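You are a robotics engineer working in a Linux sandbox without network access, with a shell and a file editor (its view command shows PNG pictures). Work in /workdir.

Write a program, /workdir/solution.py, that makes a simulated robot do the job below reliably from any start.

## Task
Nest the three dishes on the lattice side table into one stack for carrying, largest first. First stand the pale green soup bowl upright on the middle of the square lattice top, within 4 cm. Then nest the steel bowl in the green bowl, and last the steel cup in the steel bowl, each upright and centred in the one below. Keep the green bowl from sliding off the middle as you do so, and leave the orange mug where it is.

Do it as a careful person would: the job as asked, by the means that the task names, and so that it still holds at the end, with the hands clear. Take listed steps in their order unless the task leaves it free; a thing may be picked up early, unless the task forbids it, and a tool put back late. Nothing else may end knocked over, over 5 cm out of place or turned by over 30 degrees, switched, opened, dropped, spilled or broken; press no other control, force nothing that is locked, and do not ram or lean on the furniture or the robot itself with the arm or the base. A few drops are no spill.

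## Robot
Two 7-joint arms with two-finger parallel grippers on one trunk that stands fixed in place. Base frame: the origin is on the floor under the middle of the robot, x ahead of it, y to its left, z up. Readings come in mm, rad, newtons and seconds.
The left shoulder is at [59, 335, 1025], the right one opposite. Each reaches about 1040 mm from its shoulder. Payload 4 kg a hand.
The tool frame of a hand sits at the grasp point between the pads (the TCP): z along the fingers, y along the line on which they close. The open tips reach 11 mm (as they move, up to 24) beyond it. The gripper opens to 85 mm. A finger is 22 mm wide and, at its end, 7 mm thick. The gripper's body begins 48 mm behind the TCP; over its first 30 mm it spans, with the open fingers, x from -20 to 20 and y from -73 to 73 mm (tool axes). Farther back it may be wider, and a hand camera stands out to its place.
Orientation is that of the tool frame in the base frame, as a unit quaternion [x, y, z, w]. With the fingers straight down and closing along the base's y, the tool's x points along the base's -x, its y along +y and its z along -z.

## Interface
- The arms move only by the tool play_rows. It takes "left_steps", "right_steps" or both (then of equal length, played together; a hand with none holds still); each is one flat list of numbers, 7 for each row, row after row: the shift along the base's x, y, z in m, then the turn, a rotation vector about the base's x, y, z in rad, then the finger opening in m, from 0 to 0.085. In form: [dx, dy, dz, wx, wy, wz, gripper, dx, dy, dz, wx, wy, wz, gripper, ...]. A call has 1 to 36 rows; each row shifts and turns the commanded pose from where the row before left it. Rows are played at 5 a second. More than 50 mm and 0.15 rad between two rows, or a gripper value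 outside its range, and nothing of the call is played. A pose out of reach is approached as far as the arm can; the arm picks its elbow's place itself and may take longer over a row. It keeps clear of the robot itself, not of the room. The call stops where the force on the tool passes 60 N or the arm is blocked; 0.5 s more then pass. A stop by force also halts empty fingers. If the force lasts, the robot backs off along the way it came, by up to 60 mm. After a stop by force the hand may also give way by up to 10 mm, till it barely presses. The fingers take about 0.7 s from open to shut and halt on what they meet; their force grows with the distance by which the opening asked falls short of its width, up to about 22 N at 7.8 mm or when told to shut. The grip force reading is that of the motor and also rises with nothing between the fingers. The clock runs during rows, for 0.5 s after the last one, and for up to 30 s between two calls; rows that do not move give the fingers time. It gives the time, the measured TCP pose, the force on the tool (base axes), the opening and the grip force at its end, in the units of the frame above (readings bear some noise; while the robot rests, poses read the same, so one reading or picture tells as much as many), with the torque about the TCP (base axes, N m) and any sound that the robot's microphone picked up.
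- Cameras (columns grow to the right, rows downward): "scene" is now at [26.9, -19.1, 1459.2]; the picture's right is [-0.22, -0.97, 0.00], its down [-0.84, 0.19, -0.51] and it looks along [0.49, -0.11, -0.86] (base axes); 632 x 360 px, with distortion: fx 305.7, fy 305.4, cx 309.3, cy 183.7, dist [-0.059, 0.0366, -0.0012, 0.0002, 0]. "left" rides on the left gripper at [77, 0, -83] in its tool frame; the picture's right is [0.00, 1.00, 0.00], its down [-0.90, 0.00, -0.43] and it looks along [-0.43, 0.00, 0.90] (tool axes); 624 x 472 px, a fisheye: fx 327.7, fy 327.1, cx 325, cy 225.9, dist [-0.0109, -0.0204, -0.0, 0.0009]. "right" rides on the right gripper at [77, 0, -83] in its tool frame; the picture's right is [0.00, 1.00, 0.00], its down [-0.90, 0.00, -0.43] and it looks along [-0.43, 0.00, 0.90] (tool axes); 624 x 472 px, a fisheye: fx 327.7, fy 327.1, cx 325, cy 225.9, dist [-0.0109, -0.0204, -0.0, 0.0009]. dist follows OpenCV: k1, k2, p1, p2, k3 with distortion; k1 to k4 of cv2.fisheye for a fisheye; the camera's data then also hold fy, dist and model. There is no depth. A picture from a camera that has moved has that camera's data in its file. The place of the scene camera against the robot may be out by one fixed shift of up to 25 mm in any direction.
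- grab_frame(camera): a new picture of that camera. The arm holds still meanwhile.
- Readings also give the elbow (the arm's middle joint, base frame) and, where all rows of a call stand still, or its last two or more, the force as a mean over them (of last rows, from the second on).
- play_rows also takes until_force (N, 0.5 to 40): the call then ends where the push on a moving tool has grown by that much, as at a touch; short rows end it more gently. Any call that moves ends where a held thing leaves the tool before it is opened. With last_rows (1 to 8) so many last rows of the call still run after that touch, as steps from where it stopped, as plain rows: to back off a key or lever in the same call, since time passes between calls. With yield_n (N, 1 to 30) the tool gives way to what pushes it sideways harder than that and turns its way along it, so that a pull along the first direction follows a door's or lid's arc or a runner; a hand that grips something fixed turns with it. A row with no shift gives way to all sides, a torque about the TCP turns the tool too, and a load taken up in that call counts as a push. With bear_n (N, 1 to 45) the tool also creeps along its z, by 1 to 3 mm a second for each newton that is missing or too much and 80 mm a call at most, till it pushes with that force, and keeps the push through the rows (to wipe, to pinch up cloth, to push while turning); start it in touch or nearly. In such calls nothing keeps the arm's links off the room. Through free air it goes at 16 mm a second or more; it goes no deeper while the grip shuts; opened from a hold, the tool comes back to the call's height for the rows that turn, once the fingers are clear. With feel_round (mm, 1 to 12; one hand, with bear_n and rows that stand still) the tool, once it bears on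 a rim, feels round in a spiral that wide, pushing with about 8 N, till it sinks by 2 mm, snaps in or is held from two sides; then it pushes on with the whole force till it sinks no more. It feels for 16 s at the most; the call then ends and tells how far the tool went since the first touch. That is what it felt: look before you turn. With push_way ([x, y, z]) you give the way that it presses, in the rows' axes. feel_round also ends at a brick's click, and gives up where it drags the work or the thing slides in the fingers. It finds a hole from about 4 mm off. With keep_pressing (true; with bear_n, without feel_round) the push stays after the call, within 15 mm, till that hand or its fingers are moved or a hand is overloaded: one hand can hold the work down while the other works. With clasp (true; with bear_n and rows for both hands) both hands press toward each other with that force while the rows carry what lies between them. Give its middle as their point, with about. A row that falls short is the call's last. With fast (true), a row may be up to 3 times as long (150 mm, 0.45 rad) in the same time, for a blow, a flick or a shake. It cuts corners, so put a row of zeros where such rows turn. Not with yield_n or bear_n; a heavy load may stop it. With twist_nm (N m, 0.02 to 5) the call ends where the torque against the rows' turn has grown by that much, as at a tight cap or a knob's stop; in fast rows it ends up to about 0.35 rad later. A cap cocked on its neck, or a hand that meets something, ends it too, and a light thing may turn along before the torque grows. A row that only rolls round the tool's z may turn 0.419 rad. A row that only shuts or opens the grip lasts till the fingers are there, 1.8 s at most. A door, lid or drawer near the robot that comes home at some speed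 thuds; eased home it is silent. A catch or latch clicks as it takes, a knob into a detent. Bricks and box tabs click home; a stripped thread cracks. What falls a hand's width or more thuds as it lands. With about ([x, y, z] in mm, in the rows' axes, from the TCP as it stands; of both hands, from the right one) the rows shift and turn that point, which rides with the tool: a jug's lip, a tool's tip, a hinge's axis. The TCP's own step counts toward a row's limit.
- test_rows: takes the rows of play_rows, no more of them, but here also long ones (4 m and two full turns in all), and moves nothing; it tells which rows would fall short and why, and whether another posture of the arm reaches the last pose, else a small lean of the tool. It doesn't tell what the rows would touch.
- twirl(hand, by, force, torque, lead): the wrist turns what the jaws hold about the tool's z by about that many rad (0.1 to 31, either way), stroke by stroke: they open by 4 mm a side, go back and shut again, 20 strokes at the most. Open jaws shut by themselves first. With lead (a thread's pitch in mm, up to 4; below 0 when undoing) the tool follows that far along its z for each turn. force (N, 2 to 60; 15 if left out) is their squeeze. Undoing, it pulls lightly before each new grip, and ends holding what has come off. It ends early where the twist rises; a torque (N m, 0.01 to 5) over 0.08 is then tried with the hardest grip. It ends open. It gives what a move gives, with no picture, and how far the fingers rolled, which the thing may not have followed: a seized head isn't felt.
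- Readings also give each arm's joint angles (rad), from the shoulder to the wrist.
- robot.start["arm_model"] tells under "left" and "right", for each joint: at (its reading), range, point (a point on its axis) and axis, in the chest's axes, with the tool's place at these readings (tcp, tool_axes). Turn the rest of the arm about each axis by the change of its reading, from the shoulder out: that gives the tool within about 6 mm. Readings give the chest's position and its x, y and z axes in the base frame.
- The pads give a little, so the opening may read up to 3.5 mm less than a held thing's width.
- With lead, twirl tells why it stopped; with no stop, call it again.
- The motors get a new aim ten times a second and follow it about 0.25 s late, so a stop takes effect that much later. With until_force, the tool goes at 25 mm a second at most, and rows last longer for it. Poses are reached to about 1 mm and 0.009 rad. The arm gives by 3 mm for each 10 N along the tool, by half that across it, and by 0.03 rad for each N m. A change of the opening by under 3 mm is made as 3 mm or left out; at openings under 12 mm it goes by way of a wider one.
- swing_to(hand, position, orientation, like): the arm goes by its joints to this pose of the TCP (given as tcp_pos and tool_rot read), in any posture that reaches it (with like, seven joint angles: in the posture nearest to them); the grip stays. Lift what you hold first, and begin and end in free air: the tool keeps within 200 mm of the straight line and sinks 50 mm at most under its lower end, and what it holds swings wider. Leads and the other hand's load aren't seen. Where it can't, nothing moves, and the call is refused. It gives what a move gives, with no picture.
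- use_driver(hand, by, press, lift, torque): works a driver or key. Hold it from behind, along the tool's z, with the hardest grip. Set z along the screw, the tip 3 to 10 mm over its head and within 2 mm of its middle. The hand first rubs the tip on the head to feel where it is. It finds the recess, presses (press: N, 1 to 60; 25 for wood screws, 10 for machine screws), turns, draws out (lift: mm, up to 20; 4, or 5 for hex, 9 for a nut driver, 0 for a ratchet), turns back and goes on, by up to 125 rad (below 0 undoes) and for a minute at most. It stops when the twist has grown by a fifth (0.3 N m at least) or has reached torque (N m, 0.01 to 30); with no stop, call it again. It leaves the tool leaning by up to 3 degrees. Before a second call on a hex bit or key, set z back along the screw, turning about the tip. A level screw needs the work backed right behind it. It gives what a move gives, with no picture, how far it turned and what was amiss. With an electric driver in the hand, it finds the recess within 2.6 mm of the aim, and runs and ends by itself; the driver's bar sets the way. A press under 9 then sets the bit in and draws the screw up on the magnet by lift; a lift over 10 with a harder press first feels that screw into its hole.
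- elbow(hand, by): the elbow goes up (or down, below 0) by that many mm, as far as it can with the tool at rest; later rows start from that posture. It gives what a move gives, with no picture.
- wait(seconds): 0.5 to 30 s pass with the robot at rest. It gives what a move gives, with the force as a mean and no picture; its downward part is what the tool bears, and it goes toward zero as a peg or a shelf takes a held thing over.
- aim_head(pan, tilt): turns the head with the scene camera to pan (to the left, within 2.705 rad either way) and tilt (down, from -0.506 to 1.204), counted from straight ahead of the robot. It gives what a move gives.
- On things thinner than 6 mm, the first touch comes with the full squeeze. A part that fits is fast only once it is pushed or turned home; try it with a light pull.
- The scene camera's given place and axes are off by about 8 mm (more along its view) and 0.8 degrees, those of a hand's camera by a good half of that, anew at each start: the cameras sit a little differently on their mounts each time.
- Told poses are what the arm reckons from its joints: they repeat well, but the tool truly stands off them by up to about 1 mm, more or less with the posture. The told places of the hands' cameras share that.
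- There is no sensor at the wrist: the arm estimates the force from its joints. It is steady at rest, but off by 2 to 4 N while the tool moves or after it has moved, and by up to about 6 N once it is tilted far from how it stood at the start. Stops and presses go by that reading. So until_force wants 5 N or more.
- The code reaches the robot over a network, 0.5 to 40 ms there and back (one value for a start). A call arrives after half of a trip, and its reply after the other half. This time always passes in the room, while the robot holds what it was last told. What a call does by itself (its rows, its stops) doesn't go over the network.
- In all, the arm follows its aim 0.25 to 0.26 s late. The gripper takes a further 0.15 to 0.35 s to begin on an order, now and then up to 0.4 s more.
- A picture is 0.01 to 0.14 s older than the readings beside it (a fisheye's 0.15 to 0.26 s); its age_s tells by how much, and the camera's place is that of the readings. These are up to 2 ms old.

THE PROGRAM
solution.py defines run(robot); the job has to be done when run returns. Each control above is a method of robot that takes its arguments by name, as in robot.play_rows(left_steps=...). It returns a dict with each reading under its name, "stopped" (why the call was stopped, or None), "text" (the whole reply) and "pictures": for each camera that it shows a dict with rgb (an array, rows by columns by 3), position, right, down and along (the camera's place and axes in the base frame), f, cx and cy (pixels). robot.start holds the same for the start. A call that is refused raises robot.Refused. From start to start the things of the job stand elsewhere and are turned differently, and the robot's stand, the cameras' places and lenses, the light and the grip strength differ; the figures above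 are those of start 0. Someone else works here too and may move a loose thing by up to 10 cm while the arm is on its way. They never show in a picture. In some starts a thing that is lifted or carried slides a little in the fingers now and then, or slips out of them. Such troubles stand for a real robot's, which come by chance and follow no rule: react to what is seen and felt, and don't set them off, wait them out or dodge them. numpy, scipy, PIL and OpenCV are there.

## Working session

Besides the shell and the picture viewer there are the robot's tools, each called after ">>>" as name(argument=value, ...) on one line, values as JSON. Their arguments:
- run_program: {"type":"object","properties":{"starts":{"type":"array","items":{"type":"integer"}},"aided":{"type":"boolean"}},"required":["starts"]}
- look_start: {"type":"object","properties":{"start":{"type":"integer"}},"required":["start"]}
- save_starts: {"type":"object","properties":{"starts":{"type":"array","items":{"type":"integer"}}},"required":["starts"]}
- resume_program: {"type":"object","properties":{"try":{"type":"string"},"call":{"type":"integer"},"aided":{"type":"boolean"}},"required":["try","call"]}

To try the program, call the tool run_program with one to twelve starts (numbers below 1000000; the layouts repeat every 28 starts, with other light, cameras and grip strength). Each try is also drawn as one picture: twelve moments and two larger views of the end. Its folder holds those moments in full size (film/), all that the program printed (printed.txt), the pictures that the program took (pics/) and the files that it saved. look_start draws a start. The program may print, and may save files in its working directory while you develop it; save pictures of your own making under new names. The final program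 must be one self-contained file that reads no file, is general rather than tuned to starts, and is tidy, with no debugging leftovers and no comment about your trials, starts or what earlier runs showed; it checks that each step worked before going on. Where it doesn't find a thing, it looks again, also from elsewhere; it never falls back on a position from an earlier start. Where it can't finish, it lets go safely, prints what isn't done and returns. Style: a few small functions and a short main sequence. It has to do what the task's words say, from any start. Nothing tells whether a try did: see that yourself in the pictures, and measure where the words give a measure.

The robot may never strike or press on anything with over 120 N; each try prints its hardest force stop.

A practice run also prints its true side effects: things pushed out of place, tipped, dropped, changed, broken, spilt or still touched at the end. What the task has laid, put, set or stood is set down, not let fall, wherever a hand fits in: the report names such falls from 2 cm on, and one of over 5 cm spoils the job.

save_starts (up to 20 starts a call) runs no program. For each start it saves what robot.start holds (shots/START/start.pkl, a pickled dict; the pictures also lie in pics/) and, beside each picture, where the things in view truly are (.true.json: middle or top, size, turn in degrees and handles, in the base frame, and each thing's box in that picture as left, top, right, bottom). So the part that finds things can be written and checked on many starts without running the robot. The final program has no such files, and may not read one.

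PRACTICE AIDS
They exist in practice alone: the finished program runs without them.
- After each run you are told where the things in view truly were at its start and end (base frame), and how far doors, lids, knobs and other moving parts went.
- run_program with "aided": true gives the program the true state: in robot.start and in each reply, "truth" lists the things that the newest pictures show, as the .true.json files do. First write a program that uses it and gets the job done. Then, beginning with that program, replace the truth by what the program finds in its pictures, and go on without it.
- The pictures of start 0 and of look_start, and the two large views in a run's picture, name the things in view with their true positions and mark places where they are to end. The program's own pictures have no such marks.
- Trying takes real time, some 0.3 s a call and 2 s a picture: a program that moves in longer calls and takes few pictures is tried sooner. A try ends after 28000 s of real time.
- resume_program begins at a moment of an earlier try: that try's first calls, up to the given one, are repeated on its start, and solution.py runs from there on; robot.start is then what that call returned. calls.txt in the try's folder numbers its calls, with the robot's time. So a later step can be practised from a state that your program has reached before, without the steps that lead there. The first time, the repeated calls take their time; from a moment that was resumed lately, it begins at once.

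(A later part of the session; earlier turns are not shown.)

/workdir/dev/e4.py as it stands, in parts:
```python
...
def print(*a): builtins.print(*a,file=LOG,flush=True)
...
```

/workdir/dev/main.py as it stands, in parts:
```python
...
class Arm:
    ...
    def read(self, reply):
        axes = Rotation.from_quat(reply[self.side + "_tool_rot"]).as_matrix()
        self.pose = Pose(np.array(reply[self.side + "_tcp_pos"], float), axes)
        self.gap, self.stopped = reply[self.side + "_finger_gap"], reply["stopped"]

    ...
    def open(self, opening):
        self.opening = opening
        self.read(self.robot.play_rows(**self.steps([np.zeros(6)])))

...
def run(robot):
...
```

```bash
cd /workdir; cat dev/wrap.py; cat dev/scen2.py; cat mk.sh; for s in 8 36; do echo == $s; cat runs/018_start$s/log.txt | cut -c1-220 | head -150; done
```

```text
# ======== development wrapper
import pickle as _pk, time as _tm, builtins as _b
np.set_printoptions(suppress=True, linewidth=200, precision=2)
_LOG = open('log.txt', 'w'); _ST = dict(t=0, n=0, truth={}, ev=[], pics=0)
_N = {GREEN: 'soup bowl', STEEL: 'steel rice bowl', CUP: 'steel cup', MUG: 'mug'}
def _log(*a): _b.print('%5.1f' % _ST['t'], *a, file=_LOG, flush=True)
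def _true(d):
    t = _ST['truth'].get(_N[d]); return t and (t['centre'], t['tilt'])
def _err(d, r):
    t = _ST['truth'].get(_N[d])
    if not t or d == MUG: return '%s %s s%.2f' % (d.name[:7], r.middle.round(), r.score)
    return '%s %s e%s tilt %.0f/%d s%.2f' % (d.name[:7], r.middle.round(), (r.middle - r.axis * (d.height / 2 - .5) - t['centre']).round(1), np.degrees(angle(r.axis, UP)), t['tilt'], r.score)
class _Rob:
    def __init__(s, r): s.r = r; s.start = r.start; s.Refused = r.Refused
    def __getattr__(s, name):
        def f(**kw):
            _ST['n'] += 1
            try: out = getattr(s.r, name)(**kw)
            except s.Refused as e: _log('REFUSED', name, e); _ST['ev'].append('refused'); raise
            _ST['t'] = out.get('time', _ST['t'])
            for t in out.get('truth') or []:
                if 'centre' in t: _ST['truth'][t['name']] = t
                elif 'top' in t: _ST['top'] = t['top']
            if name in ('play_rows', 'swing_to'):
                h = kw.get('hand') or ('left' if 'left_steps' in kw else 'right')
                _log('  #%d' % _ST['n'], name, h, out[h + '_tcp_pos'], 'gap', out[h + '_finger_gap'], 'F', out[h + '_contact_force'], 'q', np.array(out[h + '_joint angles']), (out['stopped'] or '')[:75])
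                if out['stopped'] and 'as was asked' not in out['stopped']: _ST['ev'].append('stop@%d:%s' % (_ST['n'], out['stopped'][25:60]))
                for l in out['text'].split('\n'):
                    if 'sound' in l or 'heard' in l or 'short' in l: _log('     ', l[:200])
            if name == 'test_rows' and 'fall short' in out['text']: _log('TEST', out['text'][:200]); _ST['ev'].append('test')
            return out
        return f
def _wrap(name, after):
    f = globals()[name]
    def g(*a, **k):
        t = _tm.process_time(); r = f(*a, **k); after(r, a, _tm.process_time() - t); return r
    globals()[name] = g
def _save(r, a, t):
    _ST['pics'] += 1
    _pk.dump(dict(pics=[{k: v for k, v in p.items() if k not in ('edges', 'holes')} for p in r], truth=dict(_ST['truth']), table=_ST.get('table'), t=_ST['t'], n=_ST['n'],
                  arms=[(x.side, tuple(x.pose), x.gap) for x in a[0]]), open('look_%02d.pkl' % _ST['pics'], 'wb'))
    _log('LOOK', _ST['pics'], '#%d' % _ST['n'])
def _tab(r, a, t): _ST['table'] = tuple(r); _log('TABLE', r, 'err', r.middle - _ST.get('top', 0), [x.fix for x in a[1]], '%.1fs' % t)
_wrap('look', _save)
_wrap('measure_table', _tab)
_wrap('calibrate', lambda r, a, t: _log('CAL agree', r[2]))
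_wrap('find_rims', lambda r, a, t: _log('RIMS %.1fs' % t, *['\n         ' + _err(d, x) for d, x in r.items()]))
_wrap('fit_rim', lambda r, a, t: a[3:5] == (3, 4) and _log('HELD', _err(a[1], r), 'EXP', _err(a[1], a[2])))
_wrap('lift_needed', lambda r, a, t: _log('LIFT', r))
_wrap('match_lattice', lambda r, a, t: a[2] == 352 and _log('SPOT', r))
_wrap('next_move', lambda r, a, t: (_log('NEXT', r and (r[0].name, r[1].middle)), _ST['ev'].append(r and r[0].name[-7:].replace(' ', ''))))
_wrap('plan_grips', lambda r, a, t: _log('PLAN %.1fs' % t, len(r), [(round(g.cost, 2), g.arm.side) for g in r[:3]]))
_wrap('fit_rim', lambda r, a, t: _ST.setdefault('fits', []).append((_ST['pics'], a[1].name, tuple(a[2]), a[3:], tuple(r))))
_wrap('take', lambda r, a, t: (_log('TAKE', r), r or _ST['ev'].append('NOTAKE')))
_wrap('bring', lambda r, a, t: (_log('BRING', r), r or _ST['ev'].append('NOBRING')))
_run = run
def run(robot):
    _run(_Rob(robot)); _b.print(*_ST['ev']); _pk.dump(_ST.get('fits'), open('fits.pkl', 'wb'))

_todo = [(150, 75), (84, 93), (150, 120), (60, 130)] * 2
def next_move(table, rims):
    if not _todo: return None
    _ST['ev'].append('S'); return CUP, Rim(table.middle + [*_todo.pop(0), CUP.height])
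#!/bin/sh
cat /workdir/dev/main.py /workdir/dev/wrap.py > /workdir/solution.py && python3 -m py_compile /workdir/solution.py && date
== 8
  0.0 SPOT (Table(middle=array([778.,   0., 525.]), yaw=np.float64(0.8290313946973066)), np.float32(0.5145119))
  5.6   #1 swing_to left [629.8, 231.1, 821.6] gap 85.2 F [2.7, -0.3, -1.7] q [-0.77  1.11 -0.98  1.79  0.32  0.24  1.01] 
 10.4   #2 swing_to right [630.7, -231.2, 822.2] gap 85.2 F [-1.2, 2.6, 1.2] q [-0.77  1.11 -0.98  1.8   0.33  0.24  1.  ] 
 13.0   #3 swing_to left [740.0, 137.0, 794.1] gap 85.2 F [1.3, 0.3, -0.7] q [-0.27  1.25 -0.89  1.03  0.41  0.87  1.04] 
 14.0 LOOK 1 #5
 17.8   #6 swing_to left [696.3, 44.3, 846.8] gap 85.2 F [1.3, 0.8, -0.3] q [ 0.3   0.84 -0.18  1.36  0.18  0.51 -0.03] 
 18.8 LOOK 2 #8
 22.1   #9 swing_to left [666.6, -34.7, 753.0] gap 85.2 F [1.1, 1.1, -1.2] q [ 1.12  1.2   0.8   1.24 -0.35  0.58 -0.9 ] 
 23.1 LOOK 3 #11
 30.1   #12 swing_to left [629.6, 230.7, 822.0] gap 85.2 F [0.5, 1.3, -2.7] q [-0.77  1.1  -0.97  1.8   0.3   0.24  1.03] 
 31.1 LOOK 4 #14
 33.8   #15 swing_to right [739.7, -136.7, 793.8] gap 85.2 F [-1.2, 2.6, 1.9] q [-0.27  1.25 -0.89  1.02  0.41  0.88  1.04] 
 34.8 LOOK 5 #17
 38.6   #18 swing_to right [696.0, -44.6, 847.4] gap 85.2 F [0.2, 0.5, 2.3] q [ 0.3   0.84 -0.18  1.37  0.19  0.5  -0.04] 
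 39.6 LOOK 6 #20
 42.9   #21 swing_to right [666.8, 34.3, 753.2] gap 85.2 F [0.3, -0.5, 2.0] q [ 1.12  1.21  0.81  1.24 -0.35  0.58 -0.91] 
 43.9 LOOK 7 #23
 50.4   #24 swing_to right [629.5, -230.6, 822.0] gap 85.2 F [0.0, 3.4, 2.0] q [-0.77  1.1  -0.98  1.8   0.32  0.23  1.  ] 
 51.4 LOOK 8 #26
 51.4 CAL agree 233.0
 51.4 TABLE Table(middle=array([774.41, -24.19, 493.43]), yaw=np.float64(0.82239699193209)) err [ 0.41  0.81 -1.57] [array([-1.41,  2.25,  2.98, -0.  ,  0.  , -0.  ]), array([ 1.59, -0.63,  1.78, -0.01,  0.01, -0.  ])] 5
 56.3 LOOK 9 #29
 56.3 RIMS 1.1s 
         green b [778. -81. 553.] e[ 1.6  0.3 -2.2] tilt 0/0 s0.50 
         steel b [592.  17. 548.] e[-0.1 -0.6 -1.8] tilt 0/0 s0.72 
         steel c [858.  69. 573.] e[ 0.4  0.6 -1.3] tilt 0/0 s0.83 
         orange  [957. -45. 584.] s0.65
 56.3 PLAN 0.3s 4 [(np.float64(3.2), 'left'), (np.float64(3.23), 'left'), (np.float64(3.56), 'left')]
 60.6   #30 swing_to left [851.3, 71.5, 696.9] gap 85.2 F [2.5, -0.4, -1.1] q [ 0.01  1.41 -0.49  1.27  0.03 -0.48  0.55] 
 61.3   #32 play_rows left [851.5, 71.7, 697.3] gap 85.2 F [2.6, -0.1, -1.0] q [ 0.01  1.41 -0.49  1.27  0.03 -0.48  0.55] 
 65.3   #33 play_rows left [851.4, 71.9, 627.8] gap 85.2 F [1.4, 0.7, -0.9] q [ 0.03  1.56 -0.49  1.16  0.1  -0.51  0.52] 
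 66.3 LOOK 10 #36
 70.0   #37 play_rows left [852.0, 70.6, 568.0] gap 85.2 F [1.3, 0.1, -0.3] q [ 0.04  1.7  -0.5   1.01  0.18 -0.5   0.49] 
 71.0 LOOK 11 #40
 73.0   #41 play_rows left [851.7, 70.8, 568.2] gap 69.9 F [2.4, 0.3, -0.1] q [ 0.04  1.7  -0.5   1.01  0.2  -0.5   0.48] 
 73.0 TAKE True
 73.0 LIFT 30.0
 74.3   #42 play_rows left [851.6, 70.2, 598.7] gap 69.9 F [1.8, -0.8, -1.3] q [ 0.04  1.63 -0.49  1.09  0.15 -0.5   0.49] 
 76.1   #43 play_rows left [918.0, 56.3, 597.5] gap 69.9 F [1.8, -0.5, -1.1] q [-0.05  1.93 -1.32  0.54  0.84  0.12  0.76] 
 77.1 LOOK 12 #46
 77.1 HELD steel c [924.  51. 603.] e[ 0.   0.1 -0.1] tilt 0/0 s0.80 EXP steel c [924.  52. 602.] e[ 0.3  1.2 -0.5] tilt 0/0 s0.00
 78.9   #47 play_rows left [917.9, 54.7, 578.4] gap 69.9 F [3.0, -1.3, 0.9] q [-0.02  2.   -1.48  0.47  0.86  0.15  0.9 ] 
 80.8   #48 play_rows left [919.3, 55.2, 568.3] gap 69.9 F [1.6, 1.5, 3.6] q [ 0.01  2.03 -1.59  0.4   0.85  0.19  1.01] 
 80.8 BRING True
 82.4   #49 play_rows left [919.1, 55.2, 568.1] gap 78.9 F [2.4, 1.1, -0.2] q [ 0.01  2.03 -1.58  0.4   0.85  0.19  1.01] 
 84.1   #50 play_rows left [918.6, 55.7, 609.7] gap 78.9 F [1.6, -1.5, -0.9] q [-0.06  1.9  -1.26  0.58  0.83  0.11  0.71] 
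 85.4   #51 play_rows left [918.1, 55.8, 683.0] gap 78.9 F [2.0, -0.2, 0.3] q [-0.09  1.68 -0.95  0.78  0.71  0.02  0.47] 
 86.3   #52 play_rows left [918.3, 55.7, 683.4] gap 85.2 F [2.3, 0.0, 0.2] q [-0.09  1.68 -0.95  0.78  0.71  0.03  0.47] 
 89.7   #53 swing_to left [626.3, 207.0, 791.0] gap 85.2 F [1.3, -0.3, 0.0] q [-0.71  1.16 -0.93  1.83  0.43  0.13  0.9 ] 
 90.7 LOOK 13 #56
 90.7 RIMS 1.0s 
         green b [777. -81. 553.] e[ 1.2  0.4 -2.1] tilt 0/0 s0.50 
         steel b [592.  17. 548.] e[-0.1 -0.7 -1.5] tilt 0/0 s0.74 
         steel c [927.  51. 573.] e[ 0.8  0.5 -1.4] tilt 0/0 s0.89 
         orange  [957. -45. 584.] s0.67
 90.7 PLAN 0.2s 4 [(np.float64(3.34), 'left'), (np.float64(3.39), 'left'), (np.float64(4.39), 'left')]
 95.3   #57 swing_to left [920.7, 55.7, 697.6] gap 85.2 F [1.6, -0.4, -0.4] q [-0.09  1.64 -0.92  0.79  0.35  0.03  0.79] 
 96.0   #59 play_rows left [920.6, 56.0, 697.5] gap 85.2 F [1.6, -0.4, -0.5] q [-0.09  1.64 -0.92  0.79  0.35  0.03  0.79] 
100.0   #60 play_rows left [920.2, 56.6, 627.9] gap 85.2 F [0.8, -0.6, -1.6] q [-0.07  1.83 -1.11  0.63  0.45  0.07  0.93] 
101.0 LOOK 14 #63
104.8   #64 play_rows left [919.4, 54.0, 567.0] gap 85.2 F [3.2, -0.1, -0.3] q [ 0.02  2.01 -1.45  0.38  0.51  0.18  1.2 ] 
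105.8 LOOK 15 #67
107.7   #68 play_rows left [919.7, 54.1, 567.6] gap 69.9 F [3.1, 0.0, -0.6] q [ 0.02  2.01 -1.44  0.38  0.51  0.18  1.2 ] 
107.7 TAKE True
107.7 LIFT 30.0
109.0   #69 play_rows left [920.1, 54.3, 597.3] gap 69.9 F [1.9, -0.3, -1.7] q [-0.04  1.92 -1.25  0.52  0.49  0.12  1.03] 
110.8   #70 play_rows left [851.1, 71.4, 597.3] gap 69.9 F [3.3, 0.1, -1.1] q [-0.06  1.71 -0.73  1.09  0.08 -0.5   0.83] 
111.8 LOOK 16 #73
111.8 HELD steel c [858.  68. 603.] e[ 0.1  0.2 -1.4] tilt 0/0 s0.82 EXP steel c [858.  69. 603.] e[ 0.2  0.8 -1.4] tilt 0/0 s0.00
113.6   #74 play_rows left [851.6, 71.2, 579.6] gap 69.9 F [1.1, -0.3, -1.5] q [-0.06  1.75 -0.74  1.04  0.12 -0.48  0.81] 
115.7   #75 play_rows left [852.4, 72.6, 567.8] gap 69.9 F [2.2, -0.8, 2.2] q [-0.05  1.78 -0.74  1.01  0.15 -0.48  0.8 ] 
115.7 BRING True
116.8   #76 play_rows left [851.3, 72.3, 564.6] gap 78.9 F [2.2, 0.0, -0.9] q [-0.05  1.78 -0.74  1.    0.14 -0.47  0.8 ] 
118.6   #77 play_rows left [851.7, 72.6, 609.6] gap 78.9 F [1.1, 0.2, -0.3] q [-0.06  1.67 -0.7   1.11  0.06 -0.49  0.81] 
119.9   #78 play_rows left [851.9, 72.1, 683.9] gap 78.9 F [2.0, 0.5, -1.3] q [-0.07  1.5  -0.68  1.24 -0.07 -0.49  0.84] 
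121.0   #79 play_rows left [852.0, 72.0, 684.0] gap 85.2 F [1.5, 0.5, -1.5] q [-0.07  1.5  -0.68  1.24 -0.07 -0.49  0.84] 
123.5   #80 swing_to left [626.4, 206.7, 790.4] gap 85.2 F [1.0, -0.9, -0.5] q [-0.7   1.15 -0.92  1.83  0.34  0.13  0.98] 
124.5 LOOK 17 #83
124.5 RIMS 1.1s 
         green b [778. -81. 553.] e[ 1.7  0.4 -2.2] tilt 0/0 s0.49 
         steel b [592.  17. 548.] e[-0.1 -0.6 -1.8] tilt 0/0 s0.77 
         steel c [859.  70. 573.] e[-1. -0. -1.] tilt 0/0 s0.86 
         orange  [956. -44. 584.] s0.66
124.5 PLAN 0.2s 5 [(np.float64(1.95), 'left'), (np.float64(1.97), 'left'), (np.float64(2.11), 'left')]
128.8   #84 swing_to left [853.1, 72.4, 699.4] gap 85.2 F [1.7, 0.5, 0.0] q [ 0.16  1.3  -0.22  1.18  0.04 -0.18  0.24] 
129.5   #86 play_rows left [853.0, 73.2, 699.2] gap 85.2 F [1.7, 0.5, 0.0] q [ 0.16  1.3  -0.22  1.18  0.04 -0.18  0.24] 
133.5   #87 play_rows left [852.1, 71.8, 629.6] gap 85.2 F [3.2, -0.2, 0.0] q [ 0.16  1.45 -0.23  1.09  0.08 -0.23  0.25] 
134.5 LOOK 18 #90
138.2   #91 play_rows left [853.8, 72.8, 569.9] gap 85.2 F [1.9, -0.8, 0.9] q [ 0.15  1.59 -0.26  0.97  0.13 -0.25  0.25] 
139.2 LOOK 19 #94
141.2   #95 play_rows left [853.7, 73.0, 570.2] gap 69.6 F [1.7, -0.7, 0.9] q [ 0.16  1.59 -0.26  0.97  0.13 -0.25  0.25] 
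141.2 TAKE True
141.2 LIFT 30.0
142.5   #96 play_rows left [853.1, 72.8, 599.4] gap 69.6 F [1.5, -0.2, -1.1] q [ 0.16  1.52 -0.25  1.03  0.11 -0.25  0.25] 
144.2   #97 play_rows left [919.4, 98.2, 599.7] gap 69.6 F [1.2, 1.1, -0.4] q [ 0.33  1.61  0.14  0.71 -0.27 -0.04  0.09] 
145.2 LOOK 20 #100
145.2 HELD steel c [925.  97. 603.] e[-1.  -0.2 -1.2] tilt 0/0 s0.74 EXP steel c [925.  96. 603.] e[-1.1 -0.8 -1.1] tilt 0/0 s0.00
147.0   #101 play_rows left [918.5, 97.9, 581.4] gap 69.6 F [1.8, 1.0, -0.6] q [ 0.32  1.65  0.13  0.66 -0.27 -0.04  0.09] 
148.9   #102 play_rows left [919.1, 97.0, 569.8] gap 69.6 F [1.5, 1.4, 2.1] q [ 0.33  1.68  0.16  0.62 -0.29 -0.03  0.08] 
148.9 BRING True
150.0   #103 play_rows left [918.0, 97.1, 568.0] gap 78.3 F [2.4, 0.9, 0.1] q [ 0.33  1.69  0.16  0.61 -0.29 -0.02  0.08] 
151.8   #104 play_rows left [918.8, 96.9, 613.0] gap 78.3 F [1.7, 0.7, -0.5] q [ 0.33  1.57  0.14  0.74 -0.27 -0.03  0.09] 
153.1   #105 play_rows left [917.9, 97.1, 682.6] gap 78.3 F [3.5, -0.1, -0.7] q [ 0.33  1.42  0.13  0.87 -0.26 -0.01  0.1 ] 
154.2   #106 play_rows left [918.7, 97.0, 682.4] gap 85.2 F [2.1, 0.6, -0.5] q [ 0.33  1.42  0.13  0.87 -0.26 -0.01  0.1 ] 
157.5   #107 swing_to left [626.0, 206.7, 790.5] gap 85.2 F [0.2, 0.4, -0.5] q [-0.7   1.15 -0.93  1.83  0.44  0.14  0.89] 
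158.5 LOOK 21 #110
158.5 RIMS 1.1s 
         green b [778. -80. 553.] e[ 1.8  0.6 -2.1] tilt 0/0 s0.50 
         steel b [592.  17. 548.] e[ 0.  -0.6 -1.6] tilt 0/0 s0.73 
         steel c [926.  95. 573.] e[ 0.  -0.6 -1.2] tilt 0/0 s0.91 
         orange  [957. -45. 584.] s0.66
158.5 PLAN 0.3s 5 [(np.float64(1.99), 'left'), (np.float64(1.99), 'left'), (np.float64(2.12), 'left')]
163.8   #111 swing_to left [918.6, 96.7, 698.4] gap 85.2 F [2.3, 0.0, -0.8] q [ 0.34  1.4   0.14  0.96 -0.04 -0.16 -0.14] 
164.6   #113 play_rows left [918.7, 97.1, 698.8] gap 85.2 F [2.3, -0.1, -0.7] q [ 0.34  1.4   0.14  0.96 -0.04 -0.16 -0.14] 
168.7   #114 play_rows left [918.7, 96.7, 628.7] gap 85.2 F [2.5, 0.4, -0.2] q [ 0.35  1.55  0.17  0.84 -0.07 -0.2  -0.14] 
169.7 LOOK 22 #117
173.5   #118 play_rows left [919.5, 97.3, 568.8] gap 85.2 F [2.0, 0.4, -0.8] q [ 0.34  1.7   0.19  0.67 -0.1  -0.17 -0.15] 
174.5 LOOK 23 #121
176.4   #122 play_rows left [919.4, 97.3, 568.9] gap 69.3 F [2.0, 0.4, -0.8] q [ 0.34  1.7   0.2   0.67 -0.1  -0.17 -0.15] 
176.4 TAKE True
176.4 LIFT 30.0
177.8   #123 play_rows left [919.9, 96.5, 599.5] gap 69.3 F [1.7, -0.2, -1.5] q [ 0.34  1.62  0.18  0.76 -0.08 -0.18 -0.14] 
179.7   #124 play_rows left [826.7, 108.2, 597.0] gap 69.3 F [1.8, 0.9, -0.2] q [ 0.41  1.48  0.19  1.25 -0.09 -0.53 -0.19] 
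180.7 LOOK 24 #127
180.7 HELD steel c [833. 106. 601.] e[-0.6 -0.6 -0.7] tilt 0/0 s0.80 EXP steel c [833. 106. 601.] e[-0.6 -0.6 -0.7] tilt 0/0 s0.00
182.5   #128 play_rows left [828.4, 107.5, 580.0] gap 69.3 F [1.6, 0.1, -0.9] q [ 0.41  1.52  0.19  1.21 -0.1  -0.52 -0.19] 
184.4   #129 play_rows left [828.7, 107.3, 568.7] gap 68.4 F [2.8, 1.3, 1.6] q [ 0.41  1.55  0.19  1.18 -0.1  -0.53 -0.18] 
184.4 BRING True
185.3   #130 play_rows left [827.8, 107.4, 566.6] gap 78.3 F [2.7, 0.6, -0.5] q [ 0.41  1.56  0.19  1.18 -0.1  -0.53 -0.18] 
187.0   #131 play_rows left [828.0, 107.7, 610.8] gap 78.3 F [2.1, 0.4, -1.1] q [ 0.41  1.45  0.18  1.27 -0.09 -0.52 -0.18] 
188.3   #132 play_rows left [827.7, 107.6, 683.8] gap 78.3 F [2.2, 0.9, -0.4] q [ 0.41  1.29  0.18  1.38 -0.06 -0.47 -0.17] 
189.4   #133 play_rows left [827.8, 107.4, 683.9] gap 85.2 F [2.3, 0.9, -0.7] q [ 0.41  1.29  0.18  1.38 -0.06 -0.47 -0.17] 
193.6   #134 swing_to left [625.7, 206.7, 790.6] gap 85.2 F [1.8, -0.6, 0.0] q [-0.7   1.15 -0.92  1.83  0.37  0.13  0.96] 
194.6 LOOK 25 #137
194.6 RIMS 1.0s 
         green b [778. -81. 553.] e[ 1.7  0.4 -2.2] tilt 0/0 s0.50 
         steel b [592.  17. 548.] e[ 0.  -0.7 -1.7] tilt 0/0 s0.74 
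         steel c [834. 107. 573.] e[-0.6 -0.2 -1.2] tilt 0/0 s0.82 
         orange  [956. -44. 584.] s0.65
194.6 PLAN 0.2s 4 [(np.float64(3.2), 'left'), (np.float64(3.24), 'left'), (np.float64(3.57), 'left')]
200.3   #138 swing_to left [827.0, 108.2, 697.4] gap 85.2 F [3.4, 0.3, 0.2] q [ 0.49  1.31  0.3   1.44 -0.04 -0.61 -0.33] 
201.0   #140 play_rows left [827.0, 108.4, 697.4] gap 85.2 F [3.3, 0.4, 0.2] q [ 0.49  1.31  0.3   1.44 -0.04 -0.61 -0.33] 
205.0   #141 play_rows left [826.7, 108.5, 628.1] gap 85.2 F [2.4, -0.3, -1.5] q [ 0.49  1.47  0.3   1.33 -0.09 -0.66 -0.31] 
206.0 LOOK 26 #144
209.8   #145 play_rows left [827.9, 108.4, 567.4] gap 85.2 F [2.5, -0.1, 0.6] q [ 0.48  1.61  0.3   1.2  -0.13 -0.66 -0.29] 
210.8 LOOK 27 #148
212.7   #149 play_rows left [827.9, 107.8, 568.3] gap 68.4 F [2.2, 0.6, -0.3] q [ 0.48  1.6   0.3   1.2  -0.13 -0.65 -0.29] 
212.7 TAKE True
212.7 LIFT 30.0
214.1   #150 play_rows left [828.4, 108.2, 598.3] gap 68.4 F [1.7, -1.0, -2.3] q [ 0.49  1.53  0.31  1.26 -0.1  -0.65 -0.32] 
== 36
  0.0 SPOT (Table(middle=array([758.,   0., 500.]), yaw=np.float64(0.8290313946973066)), np.float32(0.582048))
  5.5   #1 swing_to left [609.7, 230.7, 797.1] gap 85.1 F [1.9, -3.2, 0.3] q [-0.78  1.14 -0.94  1.87  0.31  0.15  1.05] 
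 10.4   #2 swing_to right [609.9, -231.0, 796.2] gap 85.1 F [-4.4, 0.4, -1.6] q [-0.79  1.15 -0.96  1.87  0.39  0.16  0.97] 
 12.9   #3 swing_to left [719.8, 137.3, 768.9] gap 85.1 F [1.3, -2.8, -0.8] q [-0.3   1.26 -0.9   1.14  0.46  0.78  1.  ] 
 14.0 LOOK 1 #5
 17.7   #6 swing_to left [676.2, 44.4, 822.3] gap 85.1 F [2.2, -3.1, -1.6] q [ 0.33  0.84 -0.16  1.46  0.18  0.41 -0.06] 
 18.7 LOOK 2 #8
 22.1   #9 swing_to left [646.6, -34.3, 727.5] gap 85.1 F [1.2, -2.6, -0.6] q [ 1.17  1.24  0.81  1.3  -0.41  0.52 -0.9 ] 
 23.1 LOOK 3 #11
 30.3   #12 swing_to left [610.4, 230.0, 797.4] gap 85.1 F [3.2, -1.0, -0.5] q [-0.78  1.13 -0.94  1.87  0.34  0.15  1.02] 
 31.4 LOOK 4 #14
 34.0   #15 swing_to right [720.0, -136.9, 769.2] gap 85.1 F [-2.7, 1.1, 0.3] q [-0.31  1.26 -0.91  1.14  0.46  0.78  1.  ] 
 35.0 LOOK 5 #17
 38.7   #18 swing_to right [676.1, -44.3, 821.8] gap 85.1 F [0.0, -0.4, -0.9] q [ 0.34  0.84 -0.14  1.46  0.16  0.4  -0.04] 
 39.7 LOOK 6 #20
 43.0   #21 swing_to right [646.3, 34.7, 728.1] gap 85.1 F [0.4, -0.2, 0.6] q [ 1.17  1.24  0.82  1.31 -0.41  0.52 -0.89] 
 44.0 LOOK 7 #23
 50.6   #24 swing_to right [610.1, -230.5, 797.5] gap 85.1 F [-3.2, -0.8, -2.2] q [-0.78  1.14 -0.95  1.87  0.39  0.16  0.97] 
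 51.6 LOOK 8 #26
 51.6 CAL agree 239.0
 51.6 TABLE Table(middle=array([773.69, -25.72, 494.48]), yaw=np.float64(0.8164176368878927)) err [-0.31 -0.72 -0.52] [array([-1.29, -3.65, -2.23, -0.01, -0.01,  0.  ]), array([-0.94,  5.92,  6.08,  0.  , -0.01,  0.  ])]
 56.6 LOOK 9 #29
 56.6 RIMS 1.0s 
         green b [776. -82. 554.] e[-0.5 -2.2 -1. ] tilt 0/0 s0.49 
         steel b [592.  17. 549.] e[-0.4 -1.  -0.9] tilt 0/0 s0.76 
         steel c [858.  66. 574.] e[ 0.4 -1.6 -0.4] tilt 0/0 s0.91 
         orange  [958. -47. 585.] s0.71
 56.6 PLAN 0.3s 4 [(np.float64(3.1), 'left'), (np.float64(3.12), 'left'), (np.float64(3.43), 'left')]
 60.7   #30 swing_to left [850.6, 69.4, 698.5] gap 85.1 F [2.1, -2.5, -1.8] q [ 0.03  1.4  -0.47  1.27  0.02 -0.48  0.54] 
 61.5   #32 play_rows left [850.9, 69.8, 698.8] gap 85.1 F [2.0, -2.6, -2.5] q [ 0.03  1.4  -0.47  1.27  0.02 -0.48  0.54] 
 65.6   #33 play_rows left [852.1, 69.3, 628.5] gap 85.1 F [2.3, -4.4, 1.1] q [ 0.04  1.56 -0.48  1.15  0.1  -0.5   0.51] 
 66.6 LOOK 10 #36
 70.4   #37 play_rows left [851.4, 70.7, 567.8] gap 85.1 F [1.8, -1.9, -0.8] q [ 0.04  1.7  -0.5   1.01  0.19 -0.5   0.48] 
 71.4 LOOK 11 #40
 73.2   #41 play_rows left [851.4, 70.8, 568.5] gap 69.9 F [1.7, -2.0, -0.8] q [ 0.04  1.7  -0.5   1.02  0.19 -0.5   0.48] 
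 73.2 TAKE True
 73.2 LIFT 30.0
 74.5   #42 play_rows left [852.2, 70.8, 597.8] gap 69.9 F [4.0, -3.3, -2.9] q [ 0.03  1.63 -0.51  1.09  0.14 -0.5   0.52] 
 76.2   #43 play_rows left [916.5, 53.9, 599.2] gap 69.9 F [5.3, -3.2, -1.5] q [-0.06  1.94 -1.35  0.55  0.88  0.12  0.74] 
 77.3 LOOK 12 #46
 77.3 HELD steel c [924.  49. 604.] e[ 0.5 -0.7 -1.4] tilt 0/0 s0.80 EXP steel c [923.  49. 604.] e[ 0.  -0.4 -0.7] tilt 0/0 s0.00
 79.1   #47 play_rows left [917.5, 55.5, 581.2] gap 69.9 F [3.5, -2.7, -2.7] q [-0.03  1.99 -1.44  0.49  0.9   0.14  0.83] 
 81.2   #48 play_rows left [916.6, 54.4, 568.5] gap 69.9 F [4.4, -1.6, 1.5] q [ 0.    2.04 -1.59  0.42  0.89  0.19  0.97] 
 81.2 BRING True
 82.3   #49 play_rows left [915.7, 53.6, 566.5] gap 78.9 F [3.0, -3.3, -2.8] q [ 0.    2.04 -1.6   0.42  0.89  0.18  0.98] 
 84.0   #50 play_rows left [915.8, 54.7, 611.3] gap 78.9 F [3.6, -2.9, -1.0] q [-0.07  1.89 -1.24  0.61  0.86  0.09  0.65] 
 85.5   #51 play_rows left [916.1, 54.1, 684.8] gap 78.9 F [3.0, -2.4, 0.1] q [-0.09  1.67 -0.94  0.79  0.73  0.01  0.44] 
 86.6   #52 play_rows left [916.1, 54.1, 684.9] gap 84.9 F [3.1, -2.4, 0.2] q [-0.09  1.67 -0.94  0.79  0.73  0.01  0.44] 
 90.0   #53 swing_to left [625.5, 205.2, 791.7] gap 84.9 F [3.4, -2.0, -1.4] q [-0.7   1.15 -0.93  1.83  0.45  0.12  0.88] 
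 91.0 LOOK 13 #56
 91.0 RIMS 1.0s 
         green b [776. -82. 554.] e[-0.5 -2.1 -1. ] tilt 0/0 s0.47 
         steel b [592.  17. 549.] e[-0.3 -1.1 -0.8] tilt 0/0 s0.70 
         steel c [923.  48. 574.] e[-0.1 -2.1 -0.4] tilt 0/0 s0.91 
         orange  [956. -46. 586.] s0.70
 91.0 PLAN 0.2s 4 [(np.float64(3.06), 'left'), (np.float64(3.09), 'left'), (np.float64(3.39), 'left')]
 95.6   #57 swing_to left [916.1, 52.2, 698.5] gap 84.9 F [3.8, -3.5, -1.6] q [-0.08  1.62 -0.88  0.82  0.35 -0.    0.75] 
 96.3   #59 play_rows left [916.0, 52.4, 698.8] gap 84.9 F [3.7, -3.5, -1.8] q [-0.08  1.62 -0.88  0.82  0.35 -0.    0.75] 
100.5   #60 play_rows left [917.4, 52.5, 628.8] gap 84.9 F [3.2, -2.0, -0.4] q [-0.07  1.83 -1.11  0.64  0.48  0.06  0.9 ] 
101.5 LOOK 14 #63
105.3   #64 play_rows left [916.6, 53.3, 568.0] gap 84.9 F [3.5, -3.1, -2.0] q [ 0.    2.   -1.43  0.42  0.56  0.16  1.15] 
106.3 LOOK 15 #67
108.3   #68 play_rows left [917.0, 53.4, 568.9] gap 69.9 F [3.0, -3.3, -0.6] q [ 0.    2.   -1.4   0.42  0.55  0.15  1.13] 
108.3 TAKE True
108.3 LIFT 30.0
110.0   #69 play_rows left [916.8, 53.6, 597.8] gap 69.9 F [3.3, -2.7, -1.4] q [-0.04  1.91 -1.21  0.56  0.52  0.09  0.97] 
111.5   #70 play_rows left [850.6, 70.5, 598.9] gap 69.9 F [4.1, -3.1, -3.5] q [-0.06  1.7  -0.73  1.09  0.08 -0.5   0.83] 
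112.5 LOOK 16 #73
112.5 HELD steel c [859.  67. 604.] e[ 0.7 -1.1 -1.4] tilt 0/0 s0.82 EXP steel c [858.  67. 604.] e[ 0.2 -0.6 -1.5] tilt 0/0 s0.00
114.3   #74 play_rows left [850.3, 70.9, 581.2] gap 69.9 F [3.5, -2.9, -1.1] q [-0.06  1.74 -0.73  1.05  0.11 -0.48  0.81] 
116.2   #75 play_rows left [849.9, 70.9, 568.6] gap 69.9 F [5.2, -4.0, 0.8] q [-0.05  1.77 -0.73  1.02  0.13 -0.48  0.81] 
116.2 BRING True
117.4   #76 play_rows left [849.6, 70.6, 566.8] gap 78.9 F [3.8, -4.4, -1.6] q [-0.04  1.76 -0.72  1.02  0.12 -0.48  0.81] 
119.1   #77 play_rows left [849.7, 71.4, 612.0] gap 78.9 F [3.2, -2.5, -0.8] q [-0.05  1.66 -0.69  1.13  0.03 -0.5   0.82] 
120.4   #78 play_rows left [849.0, 70.3, 684.6] gap 78.9 F [1.7, -3.1, -2.7] q [-0.06  1.49 -0.67  1.26 -0.1  -0.5   0.85] 
121.5   #79 play_rows left [849.9, 71.5, 684.7] gap 84.9 F [1.0, -3.6, -1.3] q [-0.06  1.49 -0.67  1.25 -0.09 -0.5   0.85] 
124.1   #80 swing_to left [625.2, 205.6, 791.4] gap 84.9 F [2.5, -1.3, 0.1] q [-0.69  1.14 -0.92  1.83  0.33  0.13  0.98] 
125.1 LOOK 17 #83
125.1 RIMS 1.0s 
         green b [775. -82. 554.] e[-0.5 -2.3 -1. ] tilt 0/0 s0.47 
         steel b [592.  17. 549.] e[-0.4 -1.1 -0.8] tilt 0/0 s0.76 
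         steel c [856.  67. 574.] e[-0.9 -1.5 -0.3] tilt 0/0 s0.88 
         orange  [956. -46. 585.] s0.70
125.1 PLAN 0.2s 5 [(np.float64(1.91), 'left'), (np.float64(1.95), 'left'), (np.float64(2.1), 'left')]
129.4   #84 swing_to left [849.9, 70.2, 700.3] gap 84.9 F [1.4, -1.0, -1.2] q [ 0.17  1.29 -0.22  1.2   0.03 -0.2   0.26] 
130.1   #86 play_rows left [849.9, 70.3, 700.3] gap 84.9 F [1.4, -0.9, -1.3] q [ 0.17  1.29 -0.22  1.2   0.03 -0.2   0.26] 
134.2   #87 play_rows left [849.8, 70.2, 629.0] gap 84.9 F [3.0, -1.1, -0.5] q [ 0.16  1.45 -0.24  1.1   0.07 -0.25  0.26] 
135.2 LOOK 18 #90
138.9   #91 play_rows left [850.7, 70.9, 570.6] gap 84.9 F [1.7, -2.7, -1.8] q [ 0.16  1.58 -0.26  0.98  0.11 -0.26  0.26] 
139.9 LOOK 19 #94
141.8   #95 play_rows left [850.2, 70.4, 570.5] gap 69.9 F [1.8, -2.8, -2.3] q [ 0.17  1.58 -0.26  0.98  0.1  -0.25  0.26] 
141.8 TAKE True
141.8 LIFT 30.0
143.2   #96 play_rows left [850.4, 70.5, 600.5] gap 69.9 F [2.5, -3.2, -2.5] q [ 0.17  1.51 -0.24  1.04  0.08 -0.25  0.26] 
145.0   #97 play_rows left [917.3, 95.8, 600.2] gap 69.9 F [2.8, -2.7, -1.0] q [ 0.32  1.6   0.11  0.72 -0.27 -0.04  0.12] 
146.0 LOOK 20 #100
146.0 HELD steel c [924.  94. 603.] e[ 0.2 -0.8 -1.2] tilt 0/0 s0.71 EXP steel c [924.  95. 603.] e[-0.  -0.4 -0.7] tilt 0/0 s0.00
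147.8   #101 play_rows left [916.9, 96.3, 583.0] gap 69.9 F [2.9, -2.4, -2.7] q [ 0.32  1.64  0.13  0.66 -0.28 -0.02  0.1 ] 
150.1   #102 play_rows left [917.5, 95.8, 570.4] gap 69.9 F [2.9, -2.0, 0.2] q [ 0.32  1.68  0.13  0.63 -0.28 -0.04  0.1 ] 
150.1 BRING True
151.2   #103 play_rows left [917.4, 95.5, 569.3] gap 78.9 F [3.1, -3.5, -1.9] q [ 0.32  1.68  0.13  0.63 -0.28 -0.03  0.1 ] 
153.0   #104 play_rows left [917.2, 95.2, 614.0] gap 78.9 F [4.0, -3.0, -1.2] q [ 0.32  1.57  0.1   0.75 -0.27 -0.05  0.11] 
154.3   #105 play_rows left [917.0, 95.5, 684.5] gap 78.9 F [3.7, -3.2, 0.1] q [ 0.32  1.41  0.1   0.88 -0.26 -0.02  0.12] 
155.4   #106 play_rows left [917.0, 95.5, 684.6] gap 84.9 F [3.7, -3.3, -0.1] q [ 0.32  1.41  0.1   0.88 -0.26 -0.02  0.12] 
158.7   #107 swing_to left [625.2, 205.4, 792.2] gap 84.9 F [1.9, -2.0, -3.2] q [-0.7   1.15 -0.93  1.83  0.43  0.12  0.89] 
159.7 LOOK 21 #110
159.7 RIMS 1.1s 
         green b [776. -82. 554.] e[-0.5 -2.2 -1. ] tilt 0/0 s0.47 
         steel b [591.  17. 549.] e[-0.6 -1.2 -0.7] tilt 0/0 s0.76 
         steel c [925.  92. 574.] e[ 0.7 -2.8 -0.4] tilt 0/0 s0.91 
         orange  [957. -47. 585.] s0.70
159.7 PLAN 0.3s 5 [(np.float64(1.95), 'left'), (np.float64(1.97), 'left'), (np.float64(2.11), 'left')]
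164.9   #111 swing_to left [918.6, 93.7, 700.4] gap 84.9 F [3.3, -0.4, -1.5] q [ 0.33  1.39  0.12  0.89 -0.24  0.    0.08] 
165.7   #113 play_rows left [918.5, 93.9, 700.4] gap 84.9 F [3.0, -0.5, -1.7] q [ 0.33  1.39  0.12  0.89 -0.24  0.    0.08] 
169.8   #114 play_rows left [917.2, 93.5, 629.9] gap 84.9 F [3.3, -4.0, 0.9] q [ 0.34  1.53  0.14  0.78 -0.25 -0.03  0.07] 
170.8 LOOK 22 #117
174.6   #118 play_rows left [918.4, 94.6, 569.8] gap 84.9 F [4.2, -1.7, -1.8] q [ 0.33  1.68  0.15  0.61 -0.26 -0.02  0.06] 
175.6 LOOK 23 #121
177.6   #122 play_rows left [918.3, 94.7, 569.9] gap 69.9 F [3.5, -1.7, -1.8] q [ 0.33  1.68  0.15  0.62 -0.26 -0.02  0.06] 
177.6 TAKE True
177.6 LIFT 30.0
179.0   #123 play_rows left [918.4, 94.7, 599.5] gap 69.9 F [4.1, -2.2, -0.9] q [ 0.33  1.61  0.13  0.7  -0.25 -0.03  0.07] 
180.9   #124 play_rows left [828.3, 105.2, 600.5] gap 69.9 F [3.0, -0.7, -3.2] q [ 0.33  1.45  0.03  1.21 -0.18 -0.39  0.07] 
181.9 LOOK 24 #127
181.9 HELD steel c [834. 104. 603.] e[ 0.5 -1.1 -0.7] tilt 0/0 s0.79 EXP steel c [834. 104. 604.] e[ 0.1 -0.8 -0.3] tilt 0/0 s0.00
183.7   #128 play_rows left [826.8, 105.8, 582.4] gap 69.9 F [3.5, -2.7, -1.7] q [ 0.32  1.48  0.02  1.18 -0.16 -0.4   0.07] 
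185.8   #129 play_rows left [828.3, 106.0, 569.6] gap 69.9 F [0.4, -3.3, 0.8] q [ 0.33  1.51  0.03  1.15 -0.18 -0.4   0.07] 
185.8 BRING True
187.0   #130 play_rows left [827.4, 106.1, 568.3] gap 78.9 F [3.5, -2.9, -0.5] q [ 0.33  1.52  0.03  1.15 -0.18 -0.41  0.07] 
188.7   #131 play_rows left [827.7, 106.0, 613.6] gap 78.9 F [4.1, -3.6, -0.8] q [ 0.33  1.42  0.03  1.24 -0.18 -0.39  0.07] 
190.0   #132 play_rows left [827.5, 106.0, 684.3] gap 78.9 F [5.6, -2.0, -2.2] q [ 0.33  1.26  0.04  1.34 -0.19 -0.33  0.07] 
191.1   #133 play_rows left [827.7, 106.0, 684.3] gap 84.9 F [5.6, -2.7, -1.9] q [ 0.33  1.26  0.04  1.34 -0.19 -0.34  0.07] 
194.4   #134 swing_to left [626.0, 204.9, 791.6] gap 84.9 F [2.2, -2.4, -0.9] q [-0.7   1.15 -0.92  1.83  0.39  0.13  0.93] 
195.4 LOOK 25 #137
195.4 RIMS 1.0s 
         green b [776. -82. 554.] e[-0.5 -2.1 -1. ] tilt 0/0 s0.47 
         steel b [592.  17. 549.] e[-0.4 -1.  -0.9] tilt 0/0 s0.75 
         steel c [834. 104. 574.] e[-1.  -1.1 -0.4] tilt 0/0 s0.82 
         orange  [956. -46. 585.] s0.70
195.4 PLAN 0.2s 4 [(np.float64(3.09), 'left'), (np.float64(3.12), 'left'), (np.float64(3.43), 'left')]
201.2   #138 swing_to left [826.2, 105.4, 699.0] gap 84.9 F [2.8, -4.0, -0.8] q [ 0.5   1.31  0.32  1.44 -0.03 -0.6  -0.34] 
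201.9   #140 play_rows left [826.1, 105.9, 698.6] gap 84.9 F [2.6, -4.1, -0.9] q [ 0.5   1.31  0.32  1.44 -0.03 -0.61 -0.34] 
205.9   #141 play_rows left [826.4, 105.3, 628.4] gap 84.9 F [3.0, -4.3, -0.8] q [ 0.5   1.47  0.32  1.33 -0.09 -0.65 -0.33] 
206.9 LOOK 26 #144
210.7   #145 play_rows left [827.7, 106.1, 568.4] gap 84.9 F [3.8, -2.8, -0.2] q [ 0.49  1.61  0.31  1.2  -0.13 -0.65 -0.31] 
211.7 LOOK 27 #148
213.7   #149 play_rows left [827.7, 106.0, 568.9] gap 69.9 F [3.7, -2.7, -0.1] q [ 0.49  1.6   0.31  1.2  -0.13 -0.65 -0.31] 
213.7 TAKE True
213.7 LIFT 30.0
215.0   #150 play_rows left [827.6, 105.4, 599.1] gap 69.9 F [2.1, -2.7, -0.9] q [ 0.49  1.53  0.31  1.27 -0.11 -0.65 -0.32] 
```

```bash
cd /workdir; for s in 8 36 64 92; do echo == $s; grep -n -B4 -A1 "BRING False" runs/018_start$s/log.txt | cut -c1-260; done; echo; for f in runs/01[0-7]_*/log.txt; do grep -H -B3 "BRING False" $f | cut -c1-220 | grep -v LIFT | tail -12 | head -0; done; grep -c "BRING False" runs/0*/log.txt | grep -v ":0"
```

```text
== 8
148-212.7 TAKE True
149-212.7 LIFT 30.0
150-214.1   #150 play_rows left [828.4, 108.2, 598.3] gap 68.4 F [1.7, -1.0, -2.3] q [ 0.49  1.53  0.31  1.26 -0.1  -0.65 -0.32] 
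151-216.2   #151 play_rows left [908.0, 59.6, 598.4] gap 0.0 F [3.7, 0.5, -0.1] q [ 0.26  1.68  0.2   0.7   0.86 -0.48 -0.83] stopped in row 7 (left hand): the held thing left the tool; the commanded p
152:216.2 BRING False
153-217.8   #152 play_rows left [907.8, 59.2, 598.5] gap 78.3 F [2.5, -0.3, -0.9] q [ 0.26  1.68  0.2   0.7   0.86 -0.48 -0.83] 
--
186-262.8 TAKE True
187-262.8 LIFT 30.0
188-264.1   #184 play_rows left [840.9, 104.6, 599.7] gap 70.5 F [1.5, 0.2, -0.7] q [ 0.38  1.46  0.14  1.16 -0.06 -0.34 -0.14] 
189-266.3   #185 play_rows left [918.6, 97.4, 598.8] gap 16.8 F [2.8, -0.4, -1.3] q [ 0.34  1.61  0.16  0.71 -0.06 -0.04 -0.14] stopped in row 6 (left hand): the held thing left the tool; the commanded p
190:266.3 BRING False
191-268.2   #186 play_rows left [918.4, 97.4, 598.5] gap 78.0 F [2.6, -0.4, -1.2] q [ 0.34  1.61  0.16  0.71 -0.06 -0.04 -0.14] 
== 36
148-213.7 TAKE True
149-213.7 LIFT 30.0
150-215.0   #150 play_rows left [827.6, 105.4, 599.1] gap 69.9 F [2.1, -2.7, -0.9] q [ 0.49  1.53  0.31  1.27 -0.11 -0.65 -0.32] 
151-217.8   #151 play_rows left [917.0, 54.2, 596.3] gap 47.6 F [2.8, -2.6, -2.9] q [ 0.24  1.72  0.22  0.58  1.06 -0.48 -1.03] stopped in row 8 (left hand): the held thing left the tool; the commanded p
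152:217.8 BRING False
153-219.1   #152 play_rows left [917.0, 54.1, 596.4] gap 78.9 F [1.0, -4.5, -2.4] q [ 0.24  1.72  0.22  0.58  1.06 -0.48 -1.02] 
== 64
119-178.5   #122 play_rows left [918.2, 95.1, 570.7] gap 70.1 F [-2.1, 0.0, -1.2] q [ 0.33  1.68  0.14  0.62 -0.24 -0.02  0.05] 
120-178.5 TAKE True
121-178.5 LIFT 30.0
122-180.2   #123 play_rows left [918.9, 94.8, 600.8] gap 47.7 F [-1.8, 2.1, 0.1] q [ 0.32  1.6   0.12  0.7  -0.23 -0.03  0.06] stopped in row 4 (left hand): the held thing left the tool; the commanded p
123:180.2 BRING False
124-181.7   #124 play_rows left [918.6, 94.9, 600.5] gap 78.7 F [-2.9, 1.6, 0.8] q [ 0.32  1.6   0.12  0.7  -0.23 -0.03  0.06] 
== 92
63-106.9   #68 play_rows left [919.3, 54.0, 567.0] gap 69.9 F [2.6, 1.0, 1.7] q [ 0.02  2.   -1.45  0.37  0.52  0.2   1.2 ] 
64-106.9 TAKE True
65-106.9 LIFT 30.0
66-108.2   #69 play_rows left [918.3, 53.3, 596.8] gap 49.9 F [2.1, 2.1, 0.7] q [-0.04  1.92 -1.24  0.53  0.5   0.11  1.02] stopped in row 4 (left hand): the held thing left the tool; the commanded p
67:108.2 BRING False
68-109.7   #70 play_rows left [918.3, 53.2, 596.8] gap 78.9 F [3.4, 3.2, 0.9] q [-0.04  1.92 -1.24  0.53  0.5   0.11  1.02] 

runs/009_start12/log.txt:1
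runs/009_start4/log.txt:1
runs/010_start19/log.txt:2
runs/010_start21/log.txt:1
runs/014_start32/log.txt:1
runs/014_start34/log.txt:1
runs/015_start16/log.txt:1
runs/015_start22/log.txt:4
runs/017_start15/log.txt:1
runs/017_start16/log.txt:1
runs/017_start17/log.txt:2
runs/018_start36/log.txt:1
runs/018_start64/log.txt:1
runs/018_start8/log.txt:2
runs/018_start92/log.txt:1
```

```bash
cd /workdir; python3 - <<'E'
import glob,re,collections
cnt=collections.Counter()
for f in sorted(glob.glob('runs/0*/log.txt')):
    L=open(f).read().split('\n'); run=f.split('/')[1]
    dish=None; out=[]
    for i,l in enumerate(L):
        if 'TAKE True' in l:
            m=re.search(r'gap ([\d.]+)',L[i-1]); gap=float(m.group(1)) if m else -1
            z=re.search(r'\[([^\]]*)\]',L[i-1]).group(1)
            d='cup' if gap>40 else 'bowl%.1f'%gap
            slip=None
            for l2 in L[i+1:]:
                if 'left the tool' in l2: slip=re.search(r'#\d+',l2).group(0)
                if 'BRING' in l2: break
            cnt[(run[:3],d[:4],bool(slip))]+=1
            if slip: out.append((d,z,slip))
    if out: print(run,out)
for k in sorted(cnt): print(k,cnt[k])
E
cat runs/018_start64/calls.txt | sed -n 120,126p | cut -c1-300; ls runs/018_start64 | head -50; cat runs/018_start64/printed.txt
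```

```text
009_start4 [('cup', '800.7, 221.4, 569.7', '#100')]
010_start19 [('bowl3.2', '538.9, 29.7, 556.8', '#71')]
010_start21 [('bowl4.0', '460.0, 10.6, 554.1', '#71')]
014_start32 [('bowl2.9', '627.4, 172.0, 554.0', '#68')]
014_start34 [('cup', '842.7, 243.1, 569.3', '#94')]
015_start16 [('bowl4.0', '552.8, -56.3, 553.0', '#68')]
015_start22 [('cup', '784.8, 103.6, 569.6', '#68'), ('cup', '782.3, 105.0, 569.4', '#113'), ('cup', '778.5, 95.4, 569.9', '#132'), ('cup', '781.2, 86.2, 569.0', '#151')]
017_start15 [('cup', '775.0, 130.6, 574.0', '#96')]
017_start16 [('cup', '655.3, 166.7, 568.7', '#96')]
017_start17 [('cup', '857.4, 47.9, 569.3', '#42'), ('cup', '857.2, 42.2, 569.9', '#144')]
018_start36 [('cup', '827.7, 106.0, 568.9', '#151')]
018_start64 [('cup', '918.2, 95.1, 570.7', '#123')]
018_start8 [('cup', '827.9, 107.8, 568.3', '#151'), ('cup', '841.1, 105.0, 569.7', '#185')]
018_start92 [('cup', '919.3, 54.0, 567.0', '#69')]
('009', 'bowl', False) 10
('009', 'cup', False) 3
('009', 'cup', True) 1
('010', 'bowl', False) 26
('010', 'bowl', True) 2
('010', 'cup', False) 12
('014', 'bowl', False) 26
('014', 'bowl', True) 1
('014', 'cup', False) 12
('014', 'cup', True) 1
('015', 'bowl', False) 22
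('015', 'bowl', True) 1
('015', 'cup', False) 14
('015', 'cup', True) 4
('017', 'bowl', False) 15
('017', 'cup', False) 10
('017', 'cup', True) 4
('018', 'cup', False) 26
('018', 'cup', True) 5
120 176.5 s grab_frame
121 176.5 s grab_frame
122 178.5 s play_rows
123 180.2 s play_rows
124 181.7 s play_rows
125 183.5 s play_rows
126 184.4 s play_rows
calls.txt
film
film.png
fits.pkl
log.txt
look_01.pkl
look_02.pkl
look_03.pkl
look_04.pkl
look_05.pkl
look_06.pkl
look_07.pkl
look_08.pkl
look_09.pkl
look_10.pkl
look_11.pkl
look_12.pkl
look_13.pkl
look_14.pkl
look_15.pkl
look_16.pkl
look_17.pkl
look_18.pkl
look_19.pkl
look_20.pkl
look_21.pkl
look_22.pkl
look_23.pkl
look_24.pkl
look_25.pkl
look_26.pkl
look_27.pkl
look_28.pkl
look_29.pkl
look_30.pkl
look_31.pkl
look_32.pkl
look_33.pkl
look_34.pkl
look_35.pkl
look_36.pkl
look_37.pkl
look_38.pkl
look_39.pkl
look_40.pkl
pics
printed.txt
solution.py
The three dishes stand nested on the middle of the table.
S S S S stop@123:nd): the held thing left the tool;  NOBRING S S S S
```

```bash
cd /workdir; awk 'length>120{print FILENAME": "FNR": "length}' dev/main.py; grep -n -A10 "def swing" dev/main.py; wc -l dev/main.py; python3 -m pyflakes dev/main.py 2>&1 | head; cat dev/scen.py
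```

```text
dev/main.py: 14: 123
dev/main.py: 300: 122
dev/main.py: 550: 125
319:    def swing(self, pose):
320-        """Goes through free air to a pose, ending with the elbow up and the wrist far from its stops."""
321-        try:
322-            self.read(self.robot.swing_to(hand=self.side, position=pose.place.tolist(), like=ELBOW_UP,
323-                                          orientation=Rotation.from_matrix(pose.axes).as_quat().tolist()))
324-        except self.robot.Refused:
325-            return self.can_move(pose) and self.move(pose)
326-        return self.at(pose)
327-
328-    def open(self, opening):
329-        self.opening = opening
654 dev/main.py
python3.13: No module named pyflakes

# ======== scenario: the first moves are scripted to set up an awkward state
_nm = next_move
def _script(table, rims):
    key = tuple(int(round(v / 10)) for v in rims[GREEN].middle[:2]) if not hasattr(_script, 'todo') else None
    if key is not None:
        at = lambda d, x, y: lambda t, r: (d, Rim(t.middle + [x, y, d.height]))
        nest = lambda d, x=0, y=0: lambda t, r: (d, Rim(stacked_rim(d, r).middle + [x, y, 0]))
        g = rims[GREEN].middle
        if apart(g, np.array([776, -81, 0])) < 9: todo = [at(CUP, 160, 72)]                       # 8
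        elif apart(g, np.array([751, -195, 0])) < 9: todo = [at(CUP, 150, 125)]                   # 17
        elif apart(g, np.array([703, -237, 0])) < 9: todo = [at(GREEN, 10, -60), nest(STEEL), nest(CUP)]   # 14
        elif apart(g, np.array([887, -154, 0])) < 9: todo = [at(GREEN, 30, -45), nest(STEEL)]     # 2
        elif apart(g, np.array([725, -122, 0])) < 9: todo = [at(GREEN, 0, 0), nest(STEEL), nest(CUP, -11, 7)]   # 15
        elif apart(g, np.array([717, -222, 0])) < 9: todo = [at(GREEN, 0, 0), nest(STEEL), at(CUP, 85, 75)]   # 16
        elif apart(g, np.array([803, -37, 0])) < 9: todo = [at(CUP, 130, 125)]   # 20
        else: todo = [at(GREEN, 0, 0), lambda t, r: (CUP, nested_rim(CUP, GREEN, r))]
        _script.todo = todo
    if _script.todo:
        _ST['ev'].append('S'); return _script.todo.pop(0)(table, rims)
    return _nm(table, rims)
next_move = _script
```

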